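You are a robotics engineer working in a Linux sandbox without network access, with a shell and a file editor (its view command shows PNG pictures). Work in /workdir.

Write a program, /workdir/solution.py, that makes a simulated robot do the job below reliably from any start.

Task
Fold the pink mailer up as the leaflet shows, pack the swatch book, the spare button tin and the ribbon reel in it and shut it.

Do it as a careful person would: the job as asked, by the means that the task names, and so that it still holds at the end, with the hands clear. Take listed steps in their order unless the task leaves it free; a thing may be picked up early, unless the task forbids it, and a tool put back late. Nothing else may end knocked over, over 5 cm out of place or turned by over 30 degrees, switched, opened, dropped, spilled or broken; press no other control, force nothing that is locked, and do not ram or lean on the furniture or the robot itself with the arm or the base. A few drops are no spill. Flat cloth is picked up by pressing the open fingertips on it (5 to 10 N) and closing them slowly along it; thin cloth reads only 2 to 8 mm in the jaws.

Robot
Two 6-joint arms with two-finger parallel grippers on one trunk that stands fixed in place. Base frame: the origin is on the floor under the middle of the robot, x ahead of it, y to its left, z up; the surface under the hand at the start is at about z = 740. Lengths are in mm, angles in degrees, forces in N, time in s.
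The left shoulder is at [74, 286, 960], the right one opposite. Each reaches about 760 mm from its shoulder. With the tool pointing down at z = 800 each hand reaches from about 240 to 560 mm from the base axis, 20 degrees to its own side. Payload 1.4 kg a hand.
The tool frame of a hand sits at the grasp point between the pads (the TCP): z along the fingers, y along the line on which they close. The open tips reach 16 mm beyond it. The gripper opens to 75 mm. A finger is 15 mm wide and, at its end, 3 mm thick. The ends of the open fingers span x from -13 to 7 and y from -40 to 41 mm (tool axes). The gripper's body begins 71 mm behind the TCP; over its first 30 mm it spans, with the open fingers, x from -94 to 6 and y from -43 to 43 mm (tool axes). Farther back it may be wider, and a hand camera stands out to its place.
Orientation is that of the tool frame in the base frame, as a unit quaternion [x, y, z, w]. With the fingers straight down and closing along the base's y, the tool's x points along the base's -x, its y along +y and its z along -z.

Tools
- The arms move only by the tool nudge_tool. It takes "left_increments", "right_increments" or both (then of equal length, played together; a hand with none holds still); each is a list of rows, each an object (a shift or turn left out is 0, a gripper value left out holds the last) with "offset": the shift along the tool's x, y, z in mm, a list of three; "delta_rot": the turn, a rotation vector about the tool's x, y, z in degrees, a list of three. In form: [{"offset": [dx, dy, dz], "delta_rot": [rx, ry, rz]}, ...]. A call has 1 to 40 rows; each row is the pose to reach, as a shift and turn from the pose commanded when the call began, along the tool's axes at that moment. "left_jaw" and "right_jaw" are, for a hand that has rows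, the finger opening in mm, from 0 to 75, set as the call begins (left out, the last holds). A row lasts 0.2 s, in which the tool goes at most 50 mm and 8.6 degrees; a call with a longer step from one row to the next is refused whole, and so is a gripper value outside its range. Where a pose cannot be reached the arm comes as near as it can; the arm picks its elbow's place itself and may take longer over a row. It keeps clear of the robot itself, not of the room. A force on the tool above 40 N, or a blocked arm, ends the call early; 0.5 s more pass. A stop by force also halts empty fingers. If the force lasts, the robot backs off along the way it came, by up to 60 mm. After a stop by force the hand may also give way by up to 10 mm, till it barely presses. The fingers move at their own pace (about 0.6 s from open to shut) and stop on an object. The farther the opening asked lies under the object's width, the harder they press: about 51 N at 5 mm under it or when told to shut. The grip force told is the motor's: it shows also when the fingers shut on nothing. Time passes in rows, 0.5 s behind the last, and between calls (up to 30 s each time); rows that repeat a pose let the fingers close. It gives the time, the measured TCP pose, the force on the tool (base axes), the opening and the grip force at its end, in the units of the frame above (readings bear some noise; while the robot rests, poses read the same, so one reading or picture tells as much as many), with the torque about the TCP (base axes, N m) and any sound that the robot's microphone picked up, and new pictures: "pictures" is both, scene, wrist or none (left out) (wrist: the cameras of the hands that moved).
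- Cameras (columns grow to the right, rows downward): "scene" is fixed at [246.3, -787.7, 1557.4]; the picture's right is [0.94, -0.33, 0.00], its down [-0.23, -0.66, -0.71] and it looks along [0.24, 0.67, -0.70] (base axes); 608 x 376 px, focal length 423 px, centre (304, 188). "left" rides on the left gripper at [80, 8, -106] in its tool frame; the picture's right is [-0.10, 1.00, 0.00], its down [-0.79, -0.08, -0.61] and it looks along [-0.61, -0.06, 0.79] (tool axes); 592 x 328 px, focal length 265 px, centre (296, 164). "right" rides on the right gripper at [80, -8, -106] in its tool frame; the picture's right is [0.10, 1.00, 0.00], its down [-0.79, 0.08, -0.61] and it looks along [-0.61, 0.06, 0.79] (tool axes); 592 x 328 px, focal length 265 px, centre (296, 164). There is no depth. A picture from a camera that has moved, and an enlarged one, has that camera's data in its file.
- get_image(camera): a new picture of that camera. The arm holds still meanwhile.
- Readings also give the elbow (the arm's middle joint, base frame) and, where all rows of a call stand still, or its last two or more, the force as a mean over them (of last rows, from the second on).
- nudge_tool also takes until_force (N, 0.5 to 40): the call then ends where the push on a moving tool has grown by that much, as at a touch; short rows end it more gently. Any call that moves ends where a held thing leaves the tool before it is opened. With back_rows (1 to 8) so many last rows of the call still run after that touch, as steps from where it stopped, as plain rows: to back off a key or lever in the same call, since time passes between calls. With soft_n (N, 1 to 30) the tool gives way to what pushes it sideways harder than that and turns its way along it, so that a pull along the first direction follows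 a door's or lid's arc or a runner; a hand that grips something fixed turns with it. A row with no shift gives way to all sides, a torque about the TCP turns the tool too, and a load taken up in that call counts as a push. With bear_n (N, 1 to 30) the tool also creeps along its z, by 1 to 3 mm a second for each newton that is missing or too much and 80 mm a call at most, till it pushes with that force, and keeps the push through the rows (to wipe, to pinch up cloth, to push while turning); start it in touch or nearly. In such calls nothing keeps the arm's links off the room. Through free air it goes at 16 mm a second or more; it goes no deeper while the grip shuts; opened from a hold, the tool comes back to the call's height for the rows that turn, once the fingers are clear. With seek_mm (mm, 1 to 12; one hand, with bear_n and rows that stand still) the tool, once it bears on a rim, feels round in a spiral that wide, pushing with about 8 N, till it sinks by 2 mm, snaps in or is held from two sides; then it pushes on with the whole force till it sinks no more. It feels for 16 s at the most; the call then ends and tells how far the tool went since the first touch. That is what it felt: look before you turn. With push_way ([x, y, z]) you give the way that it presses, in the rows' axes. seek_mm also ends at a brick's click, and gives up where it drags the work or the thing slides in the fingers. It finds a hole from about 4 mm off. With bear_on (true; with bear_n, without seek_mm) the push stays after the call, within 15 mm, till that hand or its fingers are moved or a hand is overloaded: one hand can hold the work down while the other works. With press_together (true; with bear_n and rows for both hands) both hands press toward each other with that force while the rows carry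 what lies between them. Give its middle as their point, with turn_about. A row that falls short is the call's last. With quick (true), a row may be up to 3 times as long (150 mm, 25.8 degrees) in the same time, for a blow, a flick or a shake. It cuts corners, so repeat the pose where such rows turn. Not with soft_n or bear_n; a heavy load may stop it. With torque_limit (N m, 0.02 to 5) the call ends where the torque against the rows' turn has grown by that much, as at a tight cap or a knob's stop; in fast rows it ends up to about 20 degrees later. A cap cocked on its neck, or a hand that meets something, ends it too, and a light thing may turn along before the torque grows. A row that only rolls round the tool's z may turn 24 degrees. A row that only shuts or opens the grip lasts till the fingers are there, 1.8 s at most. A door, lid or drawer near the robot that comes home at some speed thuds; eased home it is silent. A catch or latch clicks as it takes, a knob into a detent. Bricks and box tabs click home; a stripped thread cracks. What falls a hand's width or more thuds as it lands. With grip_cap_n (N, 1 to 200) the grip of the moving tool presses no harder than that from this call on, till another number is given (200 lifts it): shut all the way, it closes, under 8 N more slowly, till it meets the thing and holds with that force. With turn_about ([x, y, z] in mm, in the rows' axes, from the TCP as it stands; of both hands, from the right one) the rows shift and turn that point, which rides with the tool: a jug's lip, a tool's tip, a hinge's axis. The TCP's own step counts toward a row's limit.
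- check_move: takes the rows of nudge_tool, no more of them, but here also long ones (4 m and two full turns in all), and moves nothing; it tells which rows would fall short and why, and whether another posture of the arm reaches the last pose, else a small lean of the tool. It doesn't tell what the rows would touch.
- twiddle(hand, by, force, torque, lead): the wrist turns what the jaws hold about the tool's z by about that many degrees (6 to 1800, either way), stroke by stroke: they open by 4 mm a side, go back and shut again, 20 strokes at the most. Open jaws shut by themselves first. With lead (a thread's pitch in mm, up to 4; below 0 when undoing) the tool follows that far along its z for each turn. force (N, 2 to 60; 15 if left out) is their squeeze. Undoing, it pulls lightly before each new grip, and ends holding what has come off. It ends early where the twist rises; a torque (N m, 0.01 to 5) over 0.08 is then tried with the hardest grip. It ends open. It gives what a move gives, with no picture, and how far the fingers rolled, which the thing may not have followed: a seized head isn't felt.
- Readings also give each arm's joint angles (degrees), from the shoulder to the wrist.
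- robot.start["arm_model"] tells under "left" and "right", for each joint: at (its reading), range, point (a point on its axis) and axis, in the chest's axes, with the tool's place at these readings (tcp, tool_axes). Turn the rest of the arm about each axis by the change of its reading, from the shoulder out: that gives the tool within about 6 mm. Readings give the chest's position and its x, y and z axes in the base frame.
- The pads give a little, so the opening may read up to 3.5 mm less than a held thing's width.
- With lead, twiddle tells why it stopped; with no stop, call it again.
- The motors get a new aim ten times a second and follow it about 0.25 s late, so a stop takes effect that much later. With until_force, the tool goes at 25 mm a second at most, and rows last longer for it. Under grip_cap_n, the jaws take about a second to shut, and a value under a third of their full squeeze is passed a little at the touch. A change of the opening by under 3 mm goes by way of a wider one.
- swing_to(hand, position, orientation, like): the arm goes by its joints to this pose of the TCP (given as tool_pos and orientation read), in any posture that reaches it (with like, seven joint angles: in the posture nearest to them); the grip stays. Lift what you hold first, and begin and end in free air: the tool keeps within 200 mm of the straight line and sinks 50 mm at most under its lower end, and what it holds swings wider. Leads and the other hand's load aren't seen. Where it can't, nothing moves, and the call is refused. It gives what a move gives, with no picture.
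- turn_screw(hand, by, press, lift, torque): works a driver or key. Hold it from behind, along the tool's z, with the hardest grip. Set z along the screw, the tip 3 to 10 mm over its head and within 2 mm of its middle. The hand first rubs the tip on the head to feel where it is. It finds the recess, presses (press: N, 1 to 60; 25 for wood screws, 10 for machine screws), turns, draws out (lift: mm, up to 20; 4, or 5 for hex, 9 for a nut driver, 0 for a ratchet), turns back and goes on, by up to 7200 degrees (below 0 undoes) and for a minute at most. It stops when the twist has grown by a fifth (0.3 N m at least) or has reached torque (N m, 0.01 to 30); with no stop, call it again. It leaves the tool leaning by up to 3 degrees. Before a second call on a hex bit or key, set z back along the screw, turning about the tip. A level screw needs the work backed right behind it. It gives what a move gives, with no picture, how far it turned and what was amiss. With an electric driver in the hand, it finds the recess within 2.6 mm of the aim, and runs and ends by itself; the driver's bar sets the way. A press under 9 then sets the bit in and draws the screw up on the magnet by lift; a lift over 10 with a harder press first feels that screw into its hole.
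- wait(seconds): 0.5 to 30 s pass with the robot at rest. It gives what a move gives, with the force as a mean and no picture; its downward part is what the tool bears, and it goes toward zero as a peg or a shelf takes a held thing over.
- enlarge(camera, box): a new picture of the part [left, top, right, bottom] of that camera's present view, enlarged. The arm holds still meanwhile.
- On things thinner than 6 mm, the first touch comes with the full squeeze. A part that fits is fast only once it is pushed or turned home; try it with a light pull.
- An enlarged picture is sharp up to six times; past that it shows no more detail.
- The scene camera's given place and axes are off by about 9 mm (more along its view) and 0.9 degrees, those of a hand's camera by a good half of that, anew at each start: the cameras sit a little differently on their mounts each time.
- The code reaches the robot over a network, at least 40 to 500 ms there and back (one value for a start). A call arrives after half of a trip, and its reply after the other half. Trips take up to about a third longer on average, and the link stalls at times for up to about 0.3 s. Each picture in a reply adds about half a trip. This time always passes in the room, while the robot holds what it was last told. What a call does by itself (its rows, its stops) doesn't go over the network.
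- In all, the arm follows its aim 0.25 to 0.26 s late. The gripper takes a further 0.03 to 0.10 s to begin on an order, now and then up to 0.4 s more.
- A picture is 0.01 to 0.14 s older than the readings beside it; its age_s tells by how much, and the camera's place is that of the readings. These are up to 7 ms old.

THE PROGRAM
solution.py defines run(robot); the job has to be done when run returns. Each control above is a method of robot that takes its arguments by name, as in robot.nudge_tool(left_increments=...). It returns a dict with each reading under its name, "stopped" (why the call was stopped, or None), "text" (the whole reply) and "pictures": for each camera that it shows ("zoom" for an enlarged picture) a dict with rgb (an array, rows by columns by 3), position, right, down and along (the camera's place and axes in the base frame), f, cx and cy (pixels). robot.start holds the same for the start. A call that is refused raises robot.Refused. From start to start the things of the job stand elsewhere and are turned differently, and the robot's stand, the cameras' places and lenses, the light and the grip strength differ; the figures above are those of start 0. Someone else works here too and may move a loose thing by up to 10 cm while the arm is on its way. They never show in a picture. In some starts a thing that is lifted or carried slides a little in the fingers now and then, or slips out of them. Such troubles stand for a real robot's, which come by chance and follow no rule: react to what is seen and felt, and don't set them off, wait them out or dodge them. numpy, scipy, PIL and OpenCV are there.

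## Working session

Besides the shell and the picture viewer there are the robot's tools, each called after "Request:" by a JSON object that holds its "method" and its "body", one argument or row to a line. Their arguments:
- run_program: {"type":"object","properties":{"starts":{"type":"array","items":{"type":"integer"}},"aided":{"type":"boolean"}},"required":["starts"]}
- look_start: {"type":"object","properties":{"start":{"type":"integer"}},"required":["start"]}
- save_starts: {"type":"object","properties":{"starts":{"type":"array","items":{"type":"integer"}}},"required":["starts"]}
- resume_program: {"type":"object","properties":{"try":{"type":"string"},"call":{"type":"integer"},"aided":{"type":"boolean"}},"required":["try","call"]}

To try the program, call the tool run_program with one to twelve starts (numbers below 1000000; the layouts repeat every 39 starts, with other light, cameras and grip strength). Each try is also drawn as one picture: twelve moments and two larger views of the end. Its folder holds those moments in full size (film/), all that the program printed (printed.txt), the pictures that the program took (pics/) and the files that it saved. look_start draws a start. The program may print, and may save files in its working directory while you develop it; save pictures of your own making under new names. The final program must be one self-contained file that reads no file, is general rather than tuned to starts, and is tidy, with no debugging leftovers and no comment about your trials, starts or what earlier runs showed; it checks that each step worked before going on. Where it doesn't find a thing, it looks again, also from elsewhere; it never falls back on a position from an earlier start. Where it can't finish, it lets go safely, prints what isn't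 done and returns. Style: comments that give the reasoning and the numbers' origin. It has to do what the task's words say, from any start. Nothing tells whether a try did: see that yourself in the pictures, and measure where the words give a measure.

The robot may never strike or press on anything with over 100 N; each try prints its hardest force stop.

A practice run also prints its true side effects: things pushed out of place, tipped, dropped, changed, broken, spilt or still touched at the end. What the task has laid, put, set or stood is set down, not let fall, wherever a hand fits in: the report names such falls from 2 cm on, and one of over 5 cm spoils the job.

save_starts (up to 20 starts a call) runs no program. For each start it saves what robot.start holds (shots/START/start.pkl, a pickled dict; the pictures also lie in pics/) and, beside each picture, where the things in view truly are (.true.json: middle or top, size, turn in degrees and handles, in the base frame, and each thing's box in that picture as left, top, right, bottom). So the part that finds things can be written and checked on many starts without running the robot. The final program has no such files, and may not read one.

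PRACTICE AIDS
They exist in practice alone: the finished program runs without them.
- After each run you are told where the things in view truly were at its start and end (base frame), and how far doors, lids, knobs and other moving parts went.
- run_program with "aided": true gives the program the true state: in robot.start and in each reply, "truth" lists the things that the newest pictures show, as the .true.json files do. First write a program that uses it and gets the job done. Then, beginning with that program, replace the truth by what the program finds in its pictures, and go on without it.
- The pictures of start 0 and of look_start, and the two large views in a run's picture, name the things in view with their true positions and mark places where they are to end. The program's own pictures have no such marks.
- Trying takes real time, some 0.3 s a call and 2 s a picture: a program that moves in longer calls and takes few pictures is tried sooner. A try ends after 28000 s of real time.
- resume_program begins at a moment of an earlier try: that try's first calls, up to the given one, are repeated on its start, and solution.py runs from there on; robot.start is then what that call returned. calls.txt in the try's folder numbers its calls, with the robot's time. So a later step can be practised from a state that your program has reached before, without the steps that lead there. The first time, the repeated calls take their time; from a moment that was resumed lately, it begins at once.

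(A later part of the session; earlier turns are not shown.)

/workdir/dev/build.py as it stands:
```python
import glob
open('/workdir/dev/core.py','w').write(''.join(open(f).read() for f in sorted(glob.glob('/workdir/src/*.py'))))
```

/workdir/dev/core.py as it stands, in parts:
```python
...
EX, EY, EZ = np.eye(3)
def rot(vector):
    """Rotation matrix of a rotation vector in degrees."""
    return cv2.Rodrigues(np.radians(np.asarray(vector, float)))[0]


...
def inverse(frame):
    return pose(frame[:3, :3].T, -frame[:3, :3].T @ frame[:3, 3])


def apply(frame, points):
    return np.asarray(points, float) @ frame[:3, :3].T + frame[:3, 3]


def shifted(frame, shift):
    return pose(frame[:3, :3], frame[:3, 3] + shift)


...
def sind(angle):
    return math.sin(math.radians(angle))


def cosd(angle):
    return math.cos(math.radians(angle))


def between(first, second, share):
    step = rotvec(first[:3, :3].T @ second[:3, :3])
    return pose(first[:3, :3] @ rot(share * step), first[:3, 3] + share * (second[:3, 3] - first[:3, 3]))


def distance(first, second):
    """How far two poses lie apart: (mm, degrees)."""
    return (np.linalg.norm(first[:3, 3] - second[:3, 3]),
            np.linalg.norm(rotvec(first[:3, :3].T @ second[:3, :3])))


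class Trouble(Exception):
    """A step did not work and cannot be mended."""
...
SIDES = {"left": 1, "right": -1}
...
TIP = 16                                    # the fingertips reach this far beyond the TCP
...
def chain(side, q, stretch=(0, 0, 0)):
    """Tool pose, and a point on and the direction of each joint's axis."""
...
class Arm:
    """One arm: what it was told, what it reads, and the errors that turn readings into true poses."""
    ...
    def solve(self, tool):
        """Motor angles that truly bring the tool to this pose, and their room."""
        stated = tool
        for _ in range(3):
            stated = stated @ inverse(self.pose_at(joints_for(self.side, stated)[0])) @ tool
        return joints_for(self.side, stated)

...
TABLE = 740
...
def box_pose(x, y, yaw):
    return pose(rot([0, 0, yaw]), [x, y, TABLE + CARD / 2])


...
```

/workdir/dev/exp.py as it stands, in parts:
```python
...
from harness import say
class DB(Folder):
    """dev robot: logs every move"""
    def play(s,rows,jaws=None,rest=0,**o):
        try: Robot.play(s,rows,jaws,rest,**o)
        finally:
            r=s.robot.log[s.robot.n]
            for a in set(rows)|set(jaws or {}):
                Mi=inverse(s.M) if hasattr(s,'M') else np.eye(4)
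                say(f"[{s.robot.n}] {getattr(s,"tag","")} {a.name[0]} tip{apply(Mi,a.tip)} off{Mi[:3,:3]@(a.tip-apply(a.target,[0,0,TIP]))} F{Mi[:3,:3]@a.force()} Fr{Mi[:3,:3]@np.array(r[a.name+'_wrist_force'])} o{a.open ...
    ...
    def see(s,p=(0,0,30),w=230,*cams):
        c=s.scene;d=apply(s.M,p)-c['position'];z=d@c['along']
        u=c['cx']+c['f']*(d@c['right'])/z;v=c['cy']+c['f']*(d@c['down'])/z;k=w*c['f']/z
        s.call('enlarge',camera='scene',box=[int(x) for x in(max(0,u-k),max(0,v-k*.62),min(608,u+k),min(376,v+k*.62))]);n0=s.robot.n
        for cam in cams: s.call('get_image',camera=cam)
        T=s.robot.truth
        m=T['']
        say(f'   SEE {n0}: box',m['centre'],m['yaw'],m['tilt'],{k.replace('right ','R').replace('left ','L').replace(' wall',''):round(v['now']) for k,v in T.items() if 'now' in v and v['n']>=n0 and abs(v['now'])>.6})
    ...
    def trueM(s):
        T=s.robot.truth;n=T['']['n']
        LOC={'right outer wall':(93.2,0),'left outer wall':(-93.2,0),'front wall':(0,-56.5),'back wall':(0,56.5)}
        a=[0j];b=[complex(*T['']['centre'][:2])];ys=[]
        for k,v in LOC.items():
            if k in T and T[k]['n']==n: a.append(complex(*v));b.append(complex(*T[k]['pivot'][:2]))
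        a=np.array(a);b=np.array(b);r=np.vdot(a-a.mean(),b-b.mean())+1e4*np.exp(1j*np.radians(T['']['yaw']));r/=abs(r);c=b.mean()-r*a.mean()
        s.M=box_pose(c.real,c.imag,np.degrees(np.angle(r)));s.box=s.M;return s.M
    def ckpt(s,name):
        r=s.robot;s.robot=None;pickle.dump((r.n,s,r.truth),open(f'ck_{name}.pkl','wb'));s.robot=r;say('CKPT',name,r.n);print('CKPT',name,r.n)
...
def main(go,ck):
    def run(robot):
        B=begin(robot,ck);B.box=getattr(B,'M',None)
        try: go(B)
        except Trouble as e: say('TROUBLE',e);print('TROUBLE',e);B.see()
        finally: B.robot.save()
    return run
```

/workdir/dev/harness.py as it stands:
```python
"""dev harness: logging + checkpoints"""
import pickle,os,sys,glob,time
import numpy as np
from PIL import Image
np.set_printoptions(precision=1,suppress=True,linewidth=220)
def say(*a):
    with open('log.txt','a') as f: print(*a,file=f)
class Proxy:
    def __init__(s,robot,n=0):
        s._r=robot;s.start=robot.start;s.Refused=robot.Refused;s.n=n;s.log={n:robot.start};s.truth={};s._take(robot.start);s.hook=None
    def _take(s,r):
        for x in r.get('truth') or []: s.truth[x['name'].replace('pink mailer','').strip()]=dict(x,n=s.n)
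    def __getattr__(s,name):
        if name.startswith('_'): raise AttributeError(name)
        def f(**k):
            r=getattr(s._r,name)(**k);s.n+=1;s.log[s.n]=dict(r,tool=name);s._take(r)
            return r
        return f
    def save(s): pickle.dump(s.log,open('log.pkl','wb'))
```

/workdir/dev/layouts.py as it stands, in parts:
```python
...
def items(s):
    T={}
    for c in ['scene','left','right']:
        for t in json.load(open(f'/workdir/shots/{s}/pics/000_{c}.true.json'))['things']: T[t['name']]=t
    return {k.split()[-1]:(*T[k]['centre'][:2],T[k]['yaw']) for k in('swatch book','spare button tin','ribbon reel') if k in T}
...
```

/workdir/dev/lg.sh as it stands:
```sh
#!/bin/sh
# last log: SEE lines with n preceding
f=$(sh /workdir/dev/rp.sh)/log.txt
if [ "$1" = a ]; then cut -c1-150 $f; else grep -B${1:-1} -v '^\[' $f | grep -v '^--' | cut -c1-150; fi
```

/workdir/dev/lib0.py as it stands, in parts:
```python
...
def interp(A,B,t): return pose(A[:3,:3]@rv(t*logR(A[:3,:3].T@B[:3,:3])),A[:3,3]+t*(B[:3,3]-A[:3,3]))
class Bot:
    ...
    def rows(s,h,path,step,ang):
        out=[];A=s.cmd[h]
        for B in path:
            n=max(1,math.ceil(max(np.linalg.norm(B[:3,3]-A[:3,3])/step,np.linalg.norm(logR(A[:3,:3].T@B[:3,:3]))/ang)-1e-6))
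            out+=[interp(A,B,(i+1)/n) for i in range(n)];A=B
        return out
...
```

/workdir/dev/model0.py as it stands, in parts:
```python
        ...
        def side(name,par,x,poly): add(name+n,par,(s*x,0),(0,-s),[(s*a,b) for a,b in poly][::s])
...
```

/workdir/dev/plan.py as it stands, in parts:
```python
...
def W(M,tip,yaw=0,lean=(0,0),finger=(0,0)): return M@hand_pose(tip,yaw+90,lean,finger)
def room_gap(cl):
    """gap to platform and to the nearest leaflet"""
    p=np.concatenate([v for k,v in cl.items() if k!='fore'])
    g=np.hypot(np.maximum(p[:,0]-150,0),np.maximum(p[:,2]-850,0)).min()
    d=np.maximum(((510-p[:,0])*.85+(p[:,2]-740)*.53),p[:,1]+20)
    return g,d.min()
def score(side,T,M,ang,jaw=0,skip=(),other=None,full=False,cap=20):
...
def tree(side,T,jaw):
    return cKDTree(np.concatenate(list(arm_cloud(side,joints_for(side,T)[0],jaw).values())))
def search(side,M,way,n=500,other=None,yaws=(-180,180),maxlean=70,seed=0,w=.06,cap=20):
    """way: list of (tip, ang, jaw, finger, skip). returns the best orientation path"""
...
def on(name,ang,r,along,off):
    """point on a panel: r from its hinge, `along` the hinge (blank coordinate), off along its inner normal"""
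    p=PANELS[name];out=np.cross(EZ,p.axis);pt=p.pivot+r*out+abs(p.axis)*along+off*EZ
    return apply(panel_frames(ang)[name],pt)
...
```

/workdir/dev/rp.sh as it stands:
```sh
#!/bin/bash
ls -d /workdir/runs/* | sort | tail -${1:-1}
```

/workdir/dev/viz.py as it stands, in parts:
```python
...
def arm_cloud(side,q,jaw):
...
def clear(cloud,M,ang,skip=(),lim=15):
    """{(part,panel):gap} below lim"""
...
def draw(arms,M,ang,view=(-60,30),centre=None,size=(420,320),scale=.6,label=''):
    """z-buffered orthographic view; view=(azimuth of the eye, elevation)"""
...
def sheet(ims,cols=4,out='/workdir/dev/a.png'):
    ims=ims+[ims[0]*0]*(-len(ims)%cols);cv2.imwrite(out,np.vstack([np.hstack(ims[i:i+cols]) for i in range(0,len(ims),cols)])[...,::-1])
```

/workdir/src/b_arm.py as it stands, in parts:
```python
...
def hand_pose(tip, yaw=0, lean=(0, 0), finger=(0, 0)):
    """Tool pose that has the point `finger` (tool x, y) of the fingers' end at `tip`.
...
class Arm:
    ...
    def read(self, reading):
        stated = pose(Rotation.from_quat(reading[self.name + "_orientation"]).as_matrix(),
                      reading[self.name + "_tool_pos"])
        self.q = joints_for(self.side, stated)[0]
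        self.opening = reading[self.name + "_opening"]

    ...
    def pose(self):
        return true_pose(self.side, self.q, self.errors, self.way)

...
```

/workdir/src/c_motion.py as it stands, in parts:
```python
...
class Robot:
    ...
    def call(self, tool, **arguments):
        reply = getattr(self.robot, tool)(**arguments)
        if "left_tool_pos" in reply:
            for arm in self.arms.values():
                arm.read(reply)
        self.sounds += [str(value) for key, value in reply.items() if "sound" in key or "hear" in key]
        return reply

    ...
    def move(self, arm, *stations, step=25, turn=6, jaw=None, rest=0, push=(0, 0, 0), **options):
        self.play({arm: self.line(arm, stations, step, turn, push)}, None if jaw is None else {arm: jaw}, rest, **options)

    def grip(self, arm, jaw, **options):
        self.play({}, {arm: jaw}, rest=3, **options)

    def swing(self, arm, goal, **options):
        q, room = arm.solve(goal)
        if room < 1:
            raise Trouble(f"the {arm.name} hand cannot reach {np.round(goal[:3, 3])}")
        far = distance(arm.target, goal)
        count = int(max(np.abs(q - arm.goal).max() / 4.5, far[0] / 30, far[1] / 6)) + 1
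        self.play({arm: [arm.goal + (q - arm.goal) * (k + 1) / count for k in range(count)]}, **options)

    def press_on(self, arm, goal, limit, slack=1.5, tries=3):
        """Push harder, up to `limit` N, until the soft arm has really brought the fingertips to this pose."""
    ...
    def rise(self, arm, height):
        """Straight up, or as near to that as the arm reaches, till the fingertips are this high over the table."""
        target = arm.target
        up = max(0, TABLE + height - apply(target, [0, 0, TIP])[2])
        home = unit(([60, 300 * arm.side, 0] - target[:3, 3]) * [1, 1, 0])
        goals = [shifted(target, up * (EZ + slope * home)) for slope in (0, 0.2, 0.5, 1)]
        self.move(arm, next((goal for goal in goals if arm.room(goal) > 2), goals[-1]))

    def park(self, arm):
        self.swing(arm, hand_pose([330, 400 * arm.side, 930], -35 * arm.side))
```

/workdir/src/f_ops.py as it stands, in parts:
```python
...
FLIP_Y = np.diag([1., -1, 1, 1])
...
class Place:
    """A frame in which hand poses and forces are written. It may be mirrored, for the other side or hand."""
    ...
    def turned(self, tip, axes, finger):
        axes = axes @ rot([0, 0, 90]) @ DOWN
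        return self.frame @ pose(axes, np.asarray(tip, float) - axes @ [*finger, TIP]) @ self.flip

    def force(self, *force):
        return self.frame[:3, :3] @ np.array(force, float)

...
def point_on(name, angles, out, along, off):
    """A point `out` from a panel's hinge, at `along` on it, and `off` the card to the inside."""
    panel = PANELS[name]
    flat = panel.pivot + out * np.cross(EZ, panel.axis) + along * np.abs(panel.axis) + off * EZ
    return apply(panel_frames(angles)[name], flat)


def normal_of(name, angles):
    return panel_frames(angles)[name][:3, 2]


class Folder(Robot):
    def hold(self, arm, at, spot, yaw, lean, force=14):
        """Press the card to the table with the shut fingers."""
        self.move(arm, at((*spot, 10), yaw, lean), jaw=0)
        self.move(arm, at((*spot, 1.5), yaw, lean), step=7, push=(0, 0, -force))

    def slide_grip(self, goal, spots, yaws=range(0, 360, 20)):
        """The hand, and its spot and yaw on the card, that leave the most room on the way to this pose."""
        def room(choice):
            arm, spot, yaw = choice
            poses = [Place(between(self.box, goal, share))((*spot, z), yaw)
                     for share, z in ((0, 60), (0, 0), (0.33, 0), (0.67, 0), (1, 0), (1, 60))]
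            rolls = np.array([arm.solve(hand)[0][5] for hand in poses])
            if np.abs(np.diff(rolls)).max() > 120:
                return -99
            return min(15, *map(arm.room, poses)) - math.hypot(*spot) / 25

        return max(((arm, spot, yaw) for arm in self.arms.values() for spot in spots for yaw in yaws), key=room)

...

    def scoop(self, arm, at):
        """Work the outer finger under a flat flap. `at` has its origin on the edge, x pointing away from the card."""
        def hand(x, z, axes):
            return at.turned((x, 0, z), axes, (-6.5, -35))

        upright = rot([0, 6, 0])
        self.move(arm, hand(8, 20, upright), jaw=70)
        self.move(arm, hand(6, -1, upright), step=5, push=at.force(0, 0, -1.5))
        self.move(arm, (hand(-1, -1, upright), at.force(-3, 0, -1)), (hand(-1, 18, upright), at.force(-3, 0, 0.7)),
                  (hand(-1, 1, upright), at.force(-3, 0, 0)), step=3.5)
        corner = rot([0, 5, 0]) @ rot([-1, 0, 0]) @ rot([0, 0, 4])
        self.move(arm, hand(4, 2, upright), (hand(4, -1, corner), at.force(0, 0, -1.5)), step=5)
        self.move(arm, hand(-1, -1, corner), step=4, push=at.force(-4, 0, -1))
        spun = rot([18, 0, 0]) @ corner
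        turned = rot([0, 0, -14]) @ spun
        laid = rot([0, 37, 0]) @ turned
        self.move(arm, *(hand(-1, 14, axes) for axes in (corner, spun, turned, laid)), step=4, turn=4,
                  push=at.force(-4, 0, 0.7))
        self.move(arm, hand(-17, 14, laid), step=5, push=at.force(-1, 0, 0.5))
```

```bash
cd /workdir; sh dev/lg.sh a | grep -v ' o75' | tail -48
```

```text
[93]  r tip[ -37.7 -169.9   36.9] off[-0.8 -1.7 -1.7] F[ 0.3 -0.1  0.4] Fr[-0.5  0.8 -1. ] o0.0 
[94]  r tip[ -37.9 -168.1   84.9] off[-1.   0.1 -3.7] F[ 0.3 -0.4  1.5] Fr[ 0.8 -0.6 -1. ] o0.0 
ribbon reel [319.0, -47.0]
[96]  r tip[ -40.5 -172.2   33.7] off[-1.1 -1.4  0.1] F[ 0.4 -0.   0.1] Fr[ 0.3 -0.  -0.2] o74.8 
[98]  r tip[ -41.1 -171.8   14.5] off[-1.8 -1.  11.9] F[ 0.3  1.5 -5.8] Fr[-0.2  0.6  7.9] o74.8 
[99]  r tip[ -40.5 -171.4   14.8] off[-1.1 -0.6 12.1] F[ 0.1  1.4 -5.9] Fr[ 1.  -0.2  8.9] o0.0 
[100]  r tip[ -40.4 -172.4   35.3] off[-1.1 -1.5 -3.3] F[ 0.4 -0.2  1.2] Fr[ 0.3 -0.1 -0.2] o0.0 
[101]  r tip[ -40.1 -171.    85.5] off[-0.8 -0.1 -3.1] F[ 0.3 -0.3  0.9] Fr[ 0.4 -0.4 -0.3] o0.0 
ribbon reel [318.0, -47.0]
[106]  r tip[ -41.6 -171.6   14.6] off[-1.3 -0.6 12. ] F[ 0.1  1.3 -5.8] Fr[-0.  -0.7  7.1] o0.0 
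[107]  r tip[ -42.7 -172.6   35.3] off[-2.3 -1.6 -3.3] F[ 0.6 -0.3  1.5] Fr[-1.2  0.4 -0.5] o0.0 
[108]  r tip[ -40.9 -170.5   87.8] off[-0.6  0.5 -0.8] F[ 0.3  0.  -0.2] Fr[-1.1  0.6 -1.4] o0.0 
ribbon reel [316.0, -48.0]
[110]  r tip[ -42.6 -173.6   34.3] off[-0.6 -1.1  0.7] F[ 0.2 -0.1 -0.3] Fr[ 0.9 -0.5  0. ] o74.8 
[112]  r tip[ -43.3 -173.2   14.6] off[-1.3 -0.7 12. ] F[ 0.1  1.3 -5.6] Fr[0.8 0.1 6.7] o74.8 
[113]  r tip[ -43.3 -173.4   14.6] off[-1.3 -0.9 12. ] F[ 0.2  1.4 -6. ] Fr[ 0.9 -0.4  9. ] o0.0 
[114]  r tip[ -44.3 -174.5   36.6] off[-2.2 -2.  -2. ] F[ 0.4 -0.3  1. ] Fr[ 0.3 -0.2 -0.9] o0.0 
[115]  r tip[  56.7 -510.8  188. ] off[-0.  -0.2 -0.6] F[0.1 0.3 0.5] Fr[-0.8  0.9  0.3] o0.0 
left (0, 0) 0
[117]  l tip[ 0.2 -1.2 12.8] off[ 0.2 -1.2  0.8] F[-0.1  0.5  0.8] Fr[0.6 0.5 0.7] o70.0 
[118]  l tip[-3.5  1.4  2.6] off[-3.4  1.4  1.1] F[ 0.4 -0.2 -3.8] Fr[-2.9  1.2  9. ] o69.8 
[119]  l tip[ 33.  -41.2   2.7] off[0.4 1.3 1.2] F[-0.1 -0.6 -5. ] Fr[ 0.7 -0.4  4.8] o70.0 
[120]  l tip[ 31.1 -41.6  16. ] off[-1.6  1.  -4. ] F[ 0.  -0.  -0.1] Fr[ 0.6  1.2 -0.5] o70.0 
[121]  l tip[ 32.1 -42.1  55.8] off[-0.6  0.5 -2.8] F[ 0.  -0.1 -0.4] Fr[ 1.1 -0.3 -0.6] o70.0 
[122]  l tip[-136.7  265.4  187.6] off[ 0.3 -0.1 -1. ] F[ 0.  -0.4  0.8] Fr[0.7 1.3 0.1] o70.0 
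   SEE 123: box [407.0, 94.0, 742.0] -16.0 0 {}
want (420, 60, -40)
left (0, 0) 0
[124]  l tip[ 1.1 -0.2 61.7] off[ 1.1 -0.2  1.7] F[ 0.   0.2 -0.7] Fr[-0.3 -0.2  0.2] o70.0 
[125]  l tip[ 0.3 -0.2 13. ] off[ 0.3 -0.2  1. ] F[-0.1  0.3 -0.1] Fr[-0.9  0.   0.5] o70.0 
[126]  l tip[-3.9  3.4  2.2] off[-3.2  3.2  0.9] F[ 0.2 -0.5 -6.7] Fr[-2.   0.3 10. ] o69.8 
[127]  l tip[-24.   2.   2.] off[3.8 3.1 0.6] F[-0.3 -0.9 -8.3] Fr[0.5 0.7 5. ] o70.0 
[128]  l tip[-27.5  -0.1  17.5] off[-0.   1.1 -2.5] F[-0.2 -0.1 -0.1] Fr[-0.7  0.5 -0.7] o70.0 
[129]  l tip[-27.6   0.1  55.9] off[-0.2  1.3 -2.7] F[-0.2 -0.1 -0.1] Fr[-0.4  0.6 -0.3] o70.0 
[130]  l tip[-156.9  272.3  187.1] off[ 0.5 -1.4 -1.5] F[-0.1 -0.3  0.6] Fr[1.2 1.2 0.8] o70.0 
   SEE 131: box [394.0, 90.0, 741.0] -19.0 0 {}
want (380, 100, -60)
left (0, 0) 0
[132]  l tip[ 0.6  0.6 61.4] off[0.6 0.6 1.4] F[ 0.1  0.1 -1. ] Fr[-0.8 -0.1 -0.3] o70.0 
[133]  l tip[-0.6  0.2 14.7] off[-0.6  0.2  2.7] F[-0.1  0.2 -0.8] Fr[ 0.2 -0.2  0.1] o70.0 
[134]  l tip[-4.   3.5  2.5] off[-3.7  3.5  1.1] F[ 0.4 -0.6 -5.1] Fr[-2.3  0.9  6.7] o69.8 
[135]  l tip[-0.8 33.7  2.1] off[ 0.3 -2.7  0.7] F[-0.2  0.8 -3.7] Fr[0.7 0.1 5.3] o70.0 
[136]  l tip[ 1.2 33.8 21.2] off[ 1.9 -2.6  1.2] F[0.2 0.6 0.2] Fr[ 1.8 -1.1 -0.6] o70.0 
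[137]  l tip[-1.4 33.5 55.4] off[-0.6 -2.9 -3.2] F[-0.4  1.2  2.4] Fr[ 0.4  0.6 -1. ] o70.0 
[138]  l tip[-160.7  271.5  188.7] off[ 0.6 -0.4  0.1] F[ 0.  -0.2 -0.6] Fr[ 0.2 -0.2 -1.2] o70.0 
   SEE 139: box [401.0, 105.0, 741.0] -18.0 0 {}
want (405, 125, -10)
CKPT A 139
```

```bash
cd /workdir
python3 - <<'E'
s=open('src/f_ops.py').read()
a=s.index('    def slide_grip(');b=s.index('    def scoop(')
s=s[:a]+s[b:]
open('src/f_ops.py','w').write(s)
E
cat > src/g_items.py <<'E'


# ---------------------------------------------------------------- the three things

class Thing:
    def __init__(self, name, hand, length, width):
        self.name, self.hand, self.length, self.width = name, hand, length, width
        self.round = length == width
        self.place = None                   # its frame on the table, x along its length

    def gap(self, points):
        """How far these points lie outside its outline, seen from above."""
        local = np.abs(apply(inverse(self.place), points)[:, :2])
        if self.round:
            return np.hypot(*local.T) - self.width / 2
        return np.hypot(*np.maximum(local - [self.length / 2, self.width / 2], 0).T)


def lying(x, y, yaw=0, z=TABLE):
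    return pose(rot([0, 0, yaw]), [x, y, z])


def grasp_of(yaw, lean):
    """The hand in a thing's frame. It leans to its camera's side only, so that both fingertips stay level."""
    return hand_pose((0, 0, 3 + lean / 10), yaw, (-lean * cosd(yaw), -lean * sind(yaw)))


class Packer(Folder):
    def choose_grasp(self, arm, thing):
        others = [other for other in self.things if other is not thing and other.place is not None]
        prints = np.array([[x, y * (thing.width / 2 + 9), TIP] for x in (-20, -7, 6) for y in (-1, 1)])

        def merit(choice):
            hand = thing.place @ grasp_of(*choice)
            free = min([other.gap(apply(hand, prints)).min() for other in others] + [15])
            room = min(arm.room(hand), arm.room(shifted(hand, 35 * EZ)), 12)
            return min(free, room * 2) + 0.3 * (free + room) - choice[1] / 5

        return max(((yaw, lean) for yaw in range(0, 360, 15 if thing.round else 180) for lean in (0, 12, 24, 36)),
                   key=merit)

    def take(self, thing):
        arm = self.arms[thing.hand]
        for _ in range(6):
            self.find_thing(arm, thing)
            grasp = grasp_of(*self.choose_grasp(arm, thing))
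            seen = thing.place
            self.swing(arm, shifted(seen @ grasp, 60 * EZ))
            self.move(arm, shifted(seen @ grasp, 26 * EZ), jaw=thing.width + 18)
            if not self.see_thing(arm, thing) or distance(seen, thing.place)[0] > 8:
                self.rise(arm, 60)
                continue
            hand = thing.place @ grasp
            self.move(arm, shifted(hand, 22 * EZ), hand, step=6)
            if arm.pose[2, 3] < hand[2, 3] + 5:
                self.grip(arm, 0, grip_cap_n=25)
                if abs(arm.opening - thing.width + 1) < 4:
                    return arm, grasp
                self.move(arm, shifted(hand, 3 * EZ), jaw=75)
            self.rise(arm, 60)
        raise Trouble(f"the {thing.name} could not be picked up")

    def set_aside(self, thing, x, y):
        arm, grasp = self.take(thing)
        yaw = max(range(0, 360, 15), key=lambda yaw: min(arm.room(lying(x, y, yaw) @ grasp), 15)
                  - distance(lying(x, y, yaw), thing.place)[1] / 50)
        goal = lying(x, y, yaw)
        self.move(arm, shifted(thing.place @ grasp, 24 * EZ), step=10)
        self.move(arm, shifted(goal @ grasp, 24 * EZ))
        self.move(arm, goal @ grasp, step=7)
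        self.grip(arm, thing.width + 18, grip_cap_n=200)
        self.rise(arm, 60)
        thing.place = goal
E
python3 dev/build.py; python3 - <<'E'
s=open('/workdir/dev/exp.py').read()
s=s.replace('class DB(Folder)','class DB(Packer)').replace('    def ckpt(','''    def true_things(s):
        if not hasattr(s,'things'): s.things=[Thing('swatch book','left',85,52),Thing('spare button tin','right',46,46),Thing('ribbon reel','right',48,48)]
        for t in s.things:
            v=s.robot.truth.get(t.name)
            if v: t.place=lying(*v['centre'][:2],0 if t.round else v['yaw'])
    def find_thing(s,arm,thing): s.true_things()
    def see_thing(s,arm,thing): s.call('get_image',camera=arm.name);s.true_things();return True
    def ckpt(''')
open('/workdir/dev/exp.py','w').write(s)
E
cd dev; cat > t1.py <<'E'
from plan import *
M=box_pose(405,125,-10)
print('hold1');search(-1,M,[((0,30,1.4),{'back':100},0,(0,0),('floor',))],n=200,cap=30)
print('hold2');search(-1,M,[((0,-85,1.4),{'back':149},0,(0,0),('floor','front'))],n=200,cap=30)
R=lambda th,x,o:tree(-1,W(M,on('front',{'front':th},56,x,-4),*o),0)
print('front holds')
for y,th,o in((-35,80,(-90,(0,-35))),(38,147,(-90,(10,-15)))):
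  search(1,M,[((-25,y,1.4),{'back':92,'front':th},0,(0,0),('floor',))],n=500,cap=30,other=R(th,25,o))
E
python3 t1.py
```

```text
hold1
0 [ 0. 30.  1.] [-97. -10. -43.] {}
hold2
0 [  0. -85.   1.] [-142.  -49.  -35.] {'body/': 6, 'cam/wing L': 7, 'wristlink/tuck': 7, 'rail/table': 8}
front holds
0 [-25. -35.   1.] [-77.  -6.   3.] {'wristlink/tuck': 16, 'rail/front': 17, 'rail/lid': 18, 'other/': 21}
0 [-25.  38.   1.] [-91.  -1.  61.] {'tip+1/back': 2, 'tip-1/back': 3, 'rail/table': 7, 'fin-1/back': 8}
```

```bash
cd /workdir/dev; cat >> plan.py <<'E'
def chk(side,M,tip,o,ang,jaw=0,skip=(),other=None,finger=(0,0)):
    q,c=score(side,W(M,tip,o[0],o[1:],finger),M,ang,jaw,skip,other,True);print(np.round(tip),o,c);return (side,q,jaw)
E
cat > t1.py <<'E'
from plan import *
M=box_pose(405,125,-10)
for y in(-85,-105):
  for o in((-90,0,-55),(-90,0,-60),(-75,0,-55)): a=chk(-1,M,(0,y,1.4),o,{'back':149},0,('floor','front'))
b=chk(1,M,on('back',{'back':147},60,0,-4),(-80,-10,20),{'back':147},0,('back',))
ims=[draw([a,b],M,{'back':147},(180,10)),draw([a,b],M,{'back':147},(200,50))]
ang={'back':92,'front':147}
r=chk(-1,M,on('front',ang,56,30,-4),(-90,15,-20),ang,0,('front',))
ot=tree(-1,W(M,on('front',ang,56,30,-4),-90,(15,-20)),0)
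for y in(25,35):
 for o in((-90,-30,-20),(-90,-40,-20),(90,-30,-20),(0,-30,-20),(-45,-30,-20),(-135,-30,-20)): l=chk(1,M,(-40,y,1.4),o,ang,0,('floor',),ot)
l=chk(1,M,(-40,30,1.4),(-90,-30,-20),ang,0,('floor',),ot)
ims+=[draw([l,r],M,ang,(180,10)),draw([l,r],M,ang,(250,40))]
sheet(ims,2)
E
python3 t1.py
```

```text
[  0. -85.   1.] (-90, 0, -55) {'rail/table': 17, 'rail/tuck': 19, 'fin-1/front': 27}
[  0. -85.   1.] (-90, 0, -60) {'rail/table': 9, 'fin-1/front': 21, 'fin-1/table': 28}
[  0. -85.   1.] (-75, 0, -55) {'rail/tuck': -1, 'body/tuck': 15, 'rail/table': 18, 'fin-1/front': 25}
[   0. -105.    1.] (-90, 0, -55) {'rail/table': 17, 'fin-1/front': 29}
[   0. -105.    1.] (-90, 0, -60) {'rail/table': 9, 'fin-1/front': 24, 'fin-1/table': 28}
[   0. -105.    1.] (-75, 0, -55) {'rail/tuck': 9, 'rail/table': 18}
[ 0.  8. 36.] (-80, -10, 20) {}
[ 30. -12.  34.] (-90, 15, -20) {'room/': -42}
[-40.  25.   1.] (-90, -30, -20) {'fin-1/front': -3, 'other/': 2, 'tip-1/front': 5, 'fin+1/front': 7}
[-40.  25.   1.] (-90, -40, -20) {'fin-1/front': -3, 'fin+1/front': 3, 'tip-1/front': 3, 'other/': 5}
[-40.  25.   1.] (90, -30, -20) {'room/': -46, 'fin+1/front ear L': -3, 'fin+1/front': -3, 'rail/front ear L': 0}
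[-40.  25.   1.] (0, -30, -20) {'fin-1/back': -3, 'fin-1/lid': -3, 'fin+1/lid': -3, 'fin+1/wing L': -3}
[-40.  25.   1.] (-45, -30, -20) {'fin+1/lid': -3, 'fin-1/front': -3, 'fin+1/front': -1, 'rail/lid': -1}
[-40.  25.   1.] (-135, -30, -20) {'fin-1/front': -3, 'fin+1/front': -3, 'tip+1/front': 2, 'cam/wing L': 3}
[-40.  35.   1.] (-90, -30, -20) {'fin-1/front': -2, 'other/': 4, 'rail/wing L': 5, 'rail/lid': 5}
[-40.  35.   1.] (-90, -40, -20) {'fin-1/front': -3, 'rail/wing L': 4, 'rail/lid': 6, 'rail/back ear L': 7}
[-40.  35.   1.] (90, -30, -20) {'room/': -50, 'fin+1/front ear L': -3, 'fin+1/front': -3, 'rail/front ear L': -1}
[-40.  35.   1.] (0, -30, -20) {'fin-1/back': -3, 'fin+1/back': -3, 'fin+1/lid': -3, 'fin+1/wing L': -3}
[-40.  35.   1.] (-45, -30, -20) {'fin+1/back': -3, 'fin+1/lid': -3, 'fin-1/lid': -3, 'body/wing L': -1}
[-40.  35.   1.] (-135, -30, -20) {'fin-1/front': -3, 'fin+1/front': -3, 'cam/wing L': 0, 'stalk/wing L': 6}
[-40.  30.   1.] (-90, -30, -20) {'fin-1/front': -3, 'other/': 3, 'rail/wing L': 10, 'rail/lid': 10}
```

View /workdir/dev/a.png

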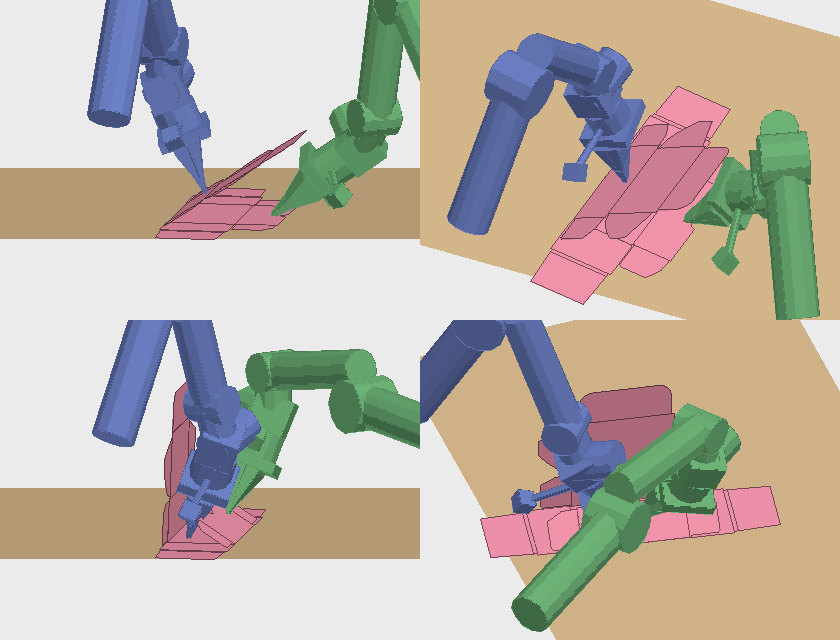

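```bash
cd /workdir; cat >> src/f_ops.py <<'E'

    def edge(self, arm, x, y, facing):
        """The place for scooping at this point of the outline; the left hand works as the right one's mirror."""
        return Place(self.box @ pose(rot([0, 0, facing]), (x, y, 0)) @ (FLIP_Y if arm is self.left else np.eye(4)))

    def raise_back(self):
        at, left, right = Place(self.box), self.left, self.right
        self.swing(right, at((0, 20, 70), -90, (0, -40)))
        self.hold(right, at, (0, 20), -90, (0, -40))
        edge = self.edge(left, -20, 305.6, 90)
        self.swing(left, edge.turned((8, 0, 80), rot([0, 6, 0]), (-6.5, -35)))
        self.scoop(left, edge)
        self.see((0, 150, 30), 300)

        def arc(angle, out=230):
            return at(point_on("back", {"back": angle}, out, -20, -1.5), -90,
                      (0, np.interp(angle, [40, 95], [45, 10])), (0, 35))

        self.move(left, *((arc(angle), 1.2 * at.force(*normal_of("back", {"back": angle})))
                          for angle in range(10, 101, 10)), step=14)
        self.see((0, 100, 100), 300)
        self.move(left, *(arc(angle) for angle in range(90, 39, -10)), arc(40, 275), step=20)
        self.see((0, 100, 100), 300)

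    def crease_back(self):
        at, left, right = Place(self.box), self.left, self.right
        self.move(right, at((0, 20, 20), -90, (0, -40)), at((0, -95, 20), -90, (0, -55)))
        self.hold(right, at, (0, -95), -90, (0, -55))

        def nose(angle, out, lean, force=0):
            angles = {"back": angle}
            return (at(point_on("back", angles, out, 0, -4), -90, (0, lean)),
                    force * at.force(*normal_of("back", angles)))

        self.move(left, nose(35, 275, 55), jaw=0)
        self.move(left, nose(35, 205, 62), nose(50, 195, 62))
        self.move(left, nose(65, 170, 58, 0.3), nose(80, 140, 48, 0.7), nose(95, 110, 38, 1.5), nose(110, 80, 28, 2.5),
                  nose(125, 62, 20, 3), nose(137, 60, 15, 3), step=12)
        self.see((0, 0, 60), 300)
        last = nose(147, 60, 15, 8)
        self.move(left, last, step=4)
        self.see((0, 0, 60), 300)
        self.press_on(left, last[0], 14)
        self.see((0, 0, 60), 300)
        self.move(left, nose(125, 62, 20), nose(100, 70, 35), nose(70, 85, 55), step=12)
        self.see((0, 0, 60), 300)
E
python3 dev/build.py; cat > solution.py <<'E'
import sys
sys.path.insert(0,'/workdir/dev')
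from exp import *
def go(B):
    L,R=B.left,B.right
    B.see((0,60,0),600);B.trueM();B.true_things()
    B.set_aside(B.things[2],360,-420);B.set_aside(B.things[1],290,-400);B.set_aside(B.things[0],260,500)
    B.park(L);B.park(R)
    B.ckpt('A')
    B.raise_back();B.crease_back();B.ckpt('back')
run=main(go,(15,'cal'))
E
```

```text
(no output)
```

Request:
{"method": "resume_program", "body": {
  "try": "015_start16",
  "call": 60,
  "aided": true
}}

```text
start 16: the program ran to its end; ended at 239 s after 50 calls; force stops 0; side effects: mailer is still touched; mailer flap is still touched; picture: runs/035_start16/film.png
truly, at the start (base frame, mm): pink mailer middle [399.0, 109.0, 741.0], turned -14.0 degrees; swatch book middle [300.0, 452.0, 748.0], turned 52.0 degrees; pink mailer inside top [400.0, 113.0, 743.0], turned -14.0 degrees; spare button tin middle [408.0, -145.0, 748.0], turned -2.0 degrees; ribbon reel middle [335.0, -71.0, 748.0], turned -163.0 degrees; pink mailer left front ear middle [264.0, 49.0, 741.0], turned to -0.0 degrees (shut 90.0, open 0.0); pink mailer front wall middle [376.0, 19.0, 741.0], turned to 0.0 degrees (shut 90.0, open 0.0); pink mailer left back ear middle [309.0, 226.0, 741.0], turned to 0.0 degrees (shut 90.0, open 0.0); pink mailer left lid wing middle [338.0, 314.0, 741.0], turned to 0.0 degrees (shut 90.0, open 0.0); pink mailer left outer wall middle [273.0, 141.0, 741.0], turned to -0.0 degrees (shut 90.0, open 0.0); pink mailer left wall top middle [234.0, 151.0, 741.0], turned to 0.0 degrees (shut 90.0, open 0.0); pink mailer back wall middle [421.0, 200.0, 741.0], turned to -0.0 degrees (shut 90.0, open 0.0); pink mailer left inner wall middle [196.0, 161.0, 741.0], turned to 0.0 degrees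 (shut 90.0, open 0.0); pink mailer lid middle [444.0, 288.0, 741.0], turned to -0.0 degrees (shut 90.0, open 0.0); pink mailer right front ear middle [488.0, -8.0, 741.0], turned to -0.0 degrees (shut 90.0, open 0.0); pink mailer tuck flap middle [465.0, 373.0, 741.0], turned to -0.0 degrees (shut 90.0, open 0.0)
truly, at the end (base frame, mm): pink mailer middle [399.0, 109.0, 741.0], turned -14.0 degrees; swatch book middle [261.0, 500.0, 748.0], turned 60.0 degrees; pink mailer inside top [400.0, 113.0, 743.0], turned -14.0 degrees; spare button tin middle [287.0, -399.0, 748.0], turned 44.0 degrees; ribbon reel middle [359.0, -421.0, 748.0], turned -163.0 degrees; pink mailer tuck flap middle [465.0, 372.0, 766.0], turned to 1.3 degrees (shut 90.0, open 0.0); pink mailer back wall middle [421.0, 200.0, 744.0], turned to 3.9 degrees (shut 90.0, open 0.0); pink mailer front wall middle [376.0, 19.0, 741.0], turned to 0.0 degrees (shut 90.0, open 0.0); pink mailer lid middle [444.0, 287.0, 754.0], turned to 3.6 degrees (shut 90.0, open 0.0); pink mailer left lid wing middle [338.0, 314.0, 754.0], turned to -0.0 degrees (shut 90.0, open 0.0); pink mailer left outer wall middle [273.0, 141.0, 741.0], turned to 0.0 degrees (shut 90.0, open 0.0); pink mailer right outer wall middle [525.0, 77.0, 741.0], turned to 0.0 degrees (shut 90.0, open 0.0); pink mailer left back ear middle [309.0, 226.0, 744.0], turned to 0.0 degrees (shut 90.0, open 0.0); pink mailer right back ear middle [533.0, 170.0, 744.0], turned to 0.0 degrees (shut 90.0, open 0.0); pink mailer left front ear middle [264.0, 49.0, 742.0], turned to 0.0 degrees (shut 90.0, open 0.0); pink mailer right front ear middle [488.0, -8.0, 741.0], turned to 0.0 degrees (shut 90.0, open 0.0)
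truly, parts that move: pink mailer left front ear turns from 90 (shut) to 0 (open) degrees: -0 at the start, -0 to -0 on the way, 0 at the end; pink mailer front wall turns from 90 (shut) to 0 (open) degrees: 0 at the start, 0 to 0 on the way, 0 at the end; pink mailer left back ear turns from 90 (shut) to 0 (open) degrees: 0 at the start, 0 to 0 on the way, 0 at the end; pink mailer left lid wing turns from 90 (shut) to 0 (open) degrees: 0 at the start, 0 to 0 on the way, -0 at the end; pink mailer left outer wall turns from 90 (shut) to 0 (open) degrees: -0 at the start, -0 to -0 on the way, 0 at the end; pink mailer left wall top turns from 90 (shut) to 0 (open) degrees: 0 at the start, 0 to 0 on the way, -0 at the end; pink mailer back wall turns from 90 (shut) to 0 (open) degrees: -0 at the start, -0 to 3.9 on the way, 3.9 at the end; pink mailer left inner wall turns from 90 (shut) to 0 (open) degrees: 0 at the start, 0 to 0 on the way, 0 at the end
CKPT A 97
TROUBLE the left hand cannot reach [445. 376. 816.]
```

```bash
cd /workdir; sh dev/lg.sh 2 | tail -40; python3 dev/show.py -s 0.5 -c 4 l 100-200:zoom
```

```text
   SEE 61: box [399.0, 109.0, 741.0] -14.0 0 {}
[96]  l tip[-137.3  264.7  188.1] off[-0.4 -0.9 -0.5] F[-0.1  0.4  0.2] Fr[-0.4  0.1 -0.3] o69.6 
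[97]  r tip[  54.8 -511.   189.4] off[-2.  -0.4  0.8] F[ 0.1 -0.  -1.2] Fr[ 0.2 -0.3 -0.6] o64.3 
CKPT A 97
[107]  l tip[-21.3 267.7  40.4] off[-0.4 -8.6  4.8] F[-0.2 -2.8  0.4] Fr[-1.7 -0.  -0.6] o69.8 
[108]  l tip[-23.1 261.2  32.5] off[-2.2  0.9 -3.1] F[-0.2 -1.1  0.8] Fr[-0.4  2.6 -0.8] o69.8 
   SEE 109: box [399.0, 109.0, 741.0] -14.0 0 {'back': 4, 'lid': 4, 'tuck flap': 1}
TROUBLE the left hand cannot reach [445. 376. 816.]
   SEE 110: box [399.0, 109.0, 741.0] -14.0 0 {'back': 4, 'lid': 4, 'tuck flap': 1}
['109 zoom', '110 zoom']
```

View /workdir/dev/a.png

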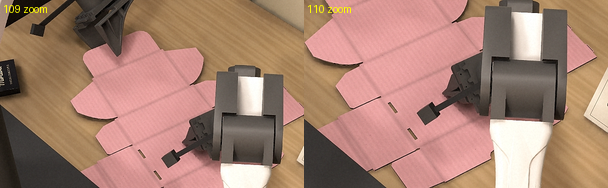

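```bash
cd /workdir/dev; cat > dry.py <<'E'
"""kinematic dry run: reach, stand, leaflet, table, hand-hand"""
from plan import *
import core,sys
Top=[c for c in vars(core).values() if isinstance(c,type) and issubclass(c,Robot)][-1]
class Dry(Top):
    def __init__(s,box,ang=None):
        s.arms={}
        for n,sd in SIDES.items():
            T=hand_pose([330,400*sd,930],-35*sd);s.arms[n]=Arm(n,{n+'_orientation':Rotation.from_matrix(T[:3,:3]).as_quat(),n+'_tool_pos':T[:3,3],n+'_opening':0})
        s.left,s.right=s.arms['left'],s.arms['right'];s.box=box;s.sounds=[];s.angles=dict(ang or {});s.k=0;s.ims=[];s.state=None;s.rows=0;s.card=False
    def line(s,arm,stations,step=25,turn=6,push=(0,0,0)):
        out=[];last=arm.target
        for st in stations:
            g=st[0] if isinstance(st,tuple) else st;far,an=distance(last,g);n=max(1,int(max(far/25,an/8))+1)
            for t in np.arange(1,n+1)/n: out.append(between(last,g,t))
            last=g
        s.bad=[(arm.room(T),apply(inverse(s.box),apply(T,[0,0,TIP])),arm.solve(T)[0]) for T in out]
        return [b[2] for b in s.bad]
    def swing(s,arm,goal,**o):
        q=arm.solve(goal)[0];n=int(abs(q-arm.goal).max()/5)+1;s.play({arm:[arm.goal+(q-arm.goal)*(k+1)/n for k in range(n)]},swing=True)
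    def play(s,rows,jaws=None,rest=0,swing=False,**o):
        s.k+=1;fr=sys._getframe();
        while fr.f_code.co_name in('play','move','swing','grip','rise','park','hold','press_on'): fr=fr.f_back
        for a,j in (jaws or {}).items(): a.jaw=a.opening=j
        for a,path in rows.items():
            b=s.left if a is s.right else s.right;ot=cKDTree(np.concatenate(list(arm_cloud(b.side,b.q,b.jaw).values())));w={}
            for q in path:
                T=chain(a.side,q)[0];cl=arm_cloud(a.side,q,a.jaw);P=np.concatenate(list(cl.values()));tip=apply(inverse(s.box),apply(T,[0,0,TIP])).round()
                c={'room':(a.room(T) if swing else 99,8),'other':(ot.query(P[::3],distance_upper_bound=50)[0].min(),20),'leaflet':(room_gap(cl)[1],15),'table':(min(v[:,2].min() for k,v in cl.items() if k[:3] not in('tip','fin'))-TABLE,10)}
                if swing or s.card:
                    for k,v in clear(cl,s.box,s.angles,() if swing else ('',),15).items():
                        if swing or k[0][:3]!='fin' or v<1: c['/'.join(k)]=(v,12 if k[0][:3]!='fin' or swing else 1)
                for k,(v,lim) in c.items():
                    if v<lim and v<w.get(k,(99,))[0]: w[k]=(round(v),tip)
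            if not swing and hasattr(s,'bad'):
                m=min(s.bad,key=lambda t:t[0])
                if m[0]<8: w['room']=(round(m[0]),m[1].round(),m[2].round())
                del s.bad
            if w: print(f'{fr.f_code.co_name}:{fr.f_lineno} {a.name[0]}',*[f'{k} {v[0]}@{v[1]}'+(f' q{v[2]}' if len(v)>2 else '') for k,v in sorted(w.items(),key=lambda t:t[1][0])[:4]])
            a.goal=a.aim=a.q=path[-1]
    def press_on(s,*a,**k): return True
    def see(s,*a): s.snap()
    def snap(s,view=(200,35)): s.ims.append(draw([(a.side,a.q,a.jaw) for a in s.arms.values()],s.box,s.angles,view,size=(310,250),scale=.5,label=str(len(s.ims))))
E
cat > t1.py <<'E'
from dry import *
D=Dry(box_pose(399,109,-14));D.raise_back();D.angles['back']=48;D.crease_back()
E
python3 t1.py
```

```text
raise_back:488 l room -17@[-20. 209. 171.] q[-16.  58.  44. 105.  52. -40.]
raise_back:491 l room -81@[-20. 243. 200.] q[-20.  71.  14. 125.  54. -44.]
crease_back:504 l room -257@[  0. 284. 154.] q[-24.  80.  14. 127.  50. -54.]
crease_back:505 l room -138@[  0. 227. 114.] q[-20.  87.  14. 126.  43. -55.]
crease_back:506 l room -25@[ -2. 166. 148.] q[-14.  70.  37. 113.  40. -47.]
```

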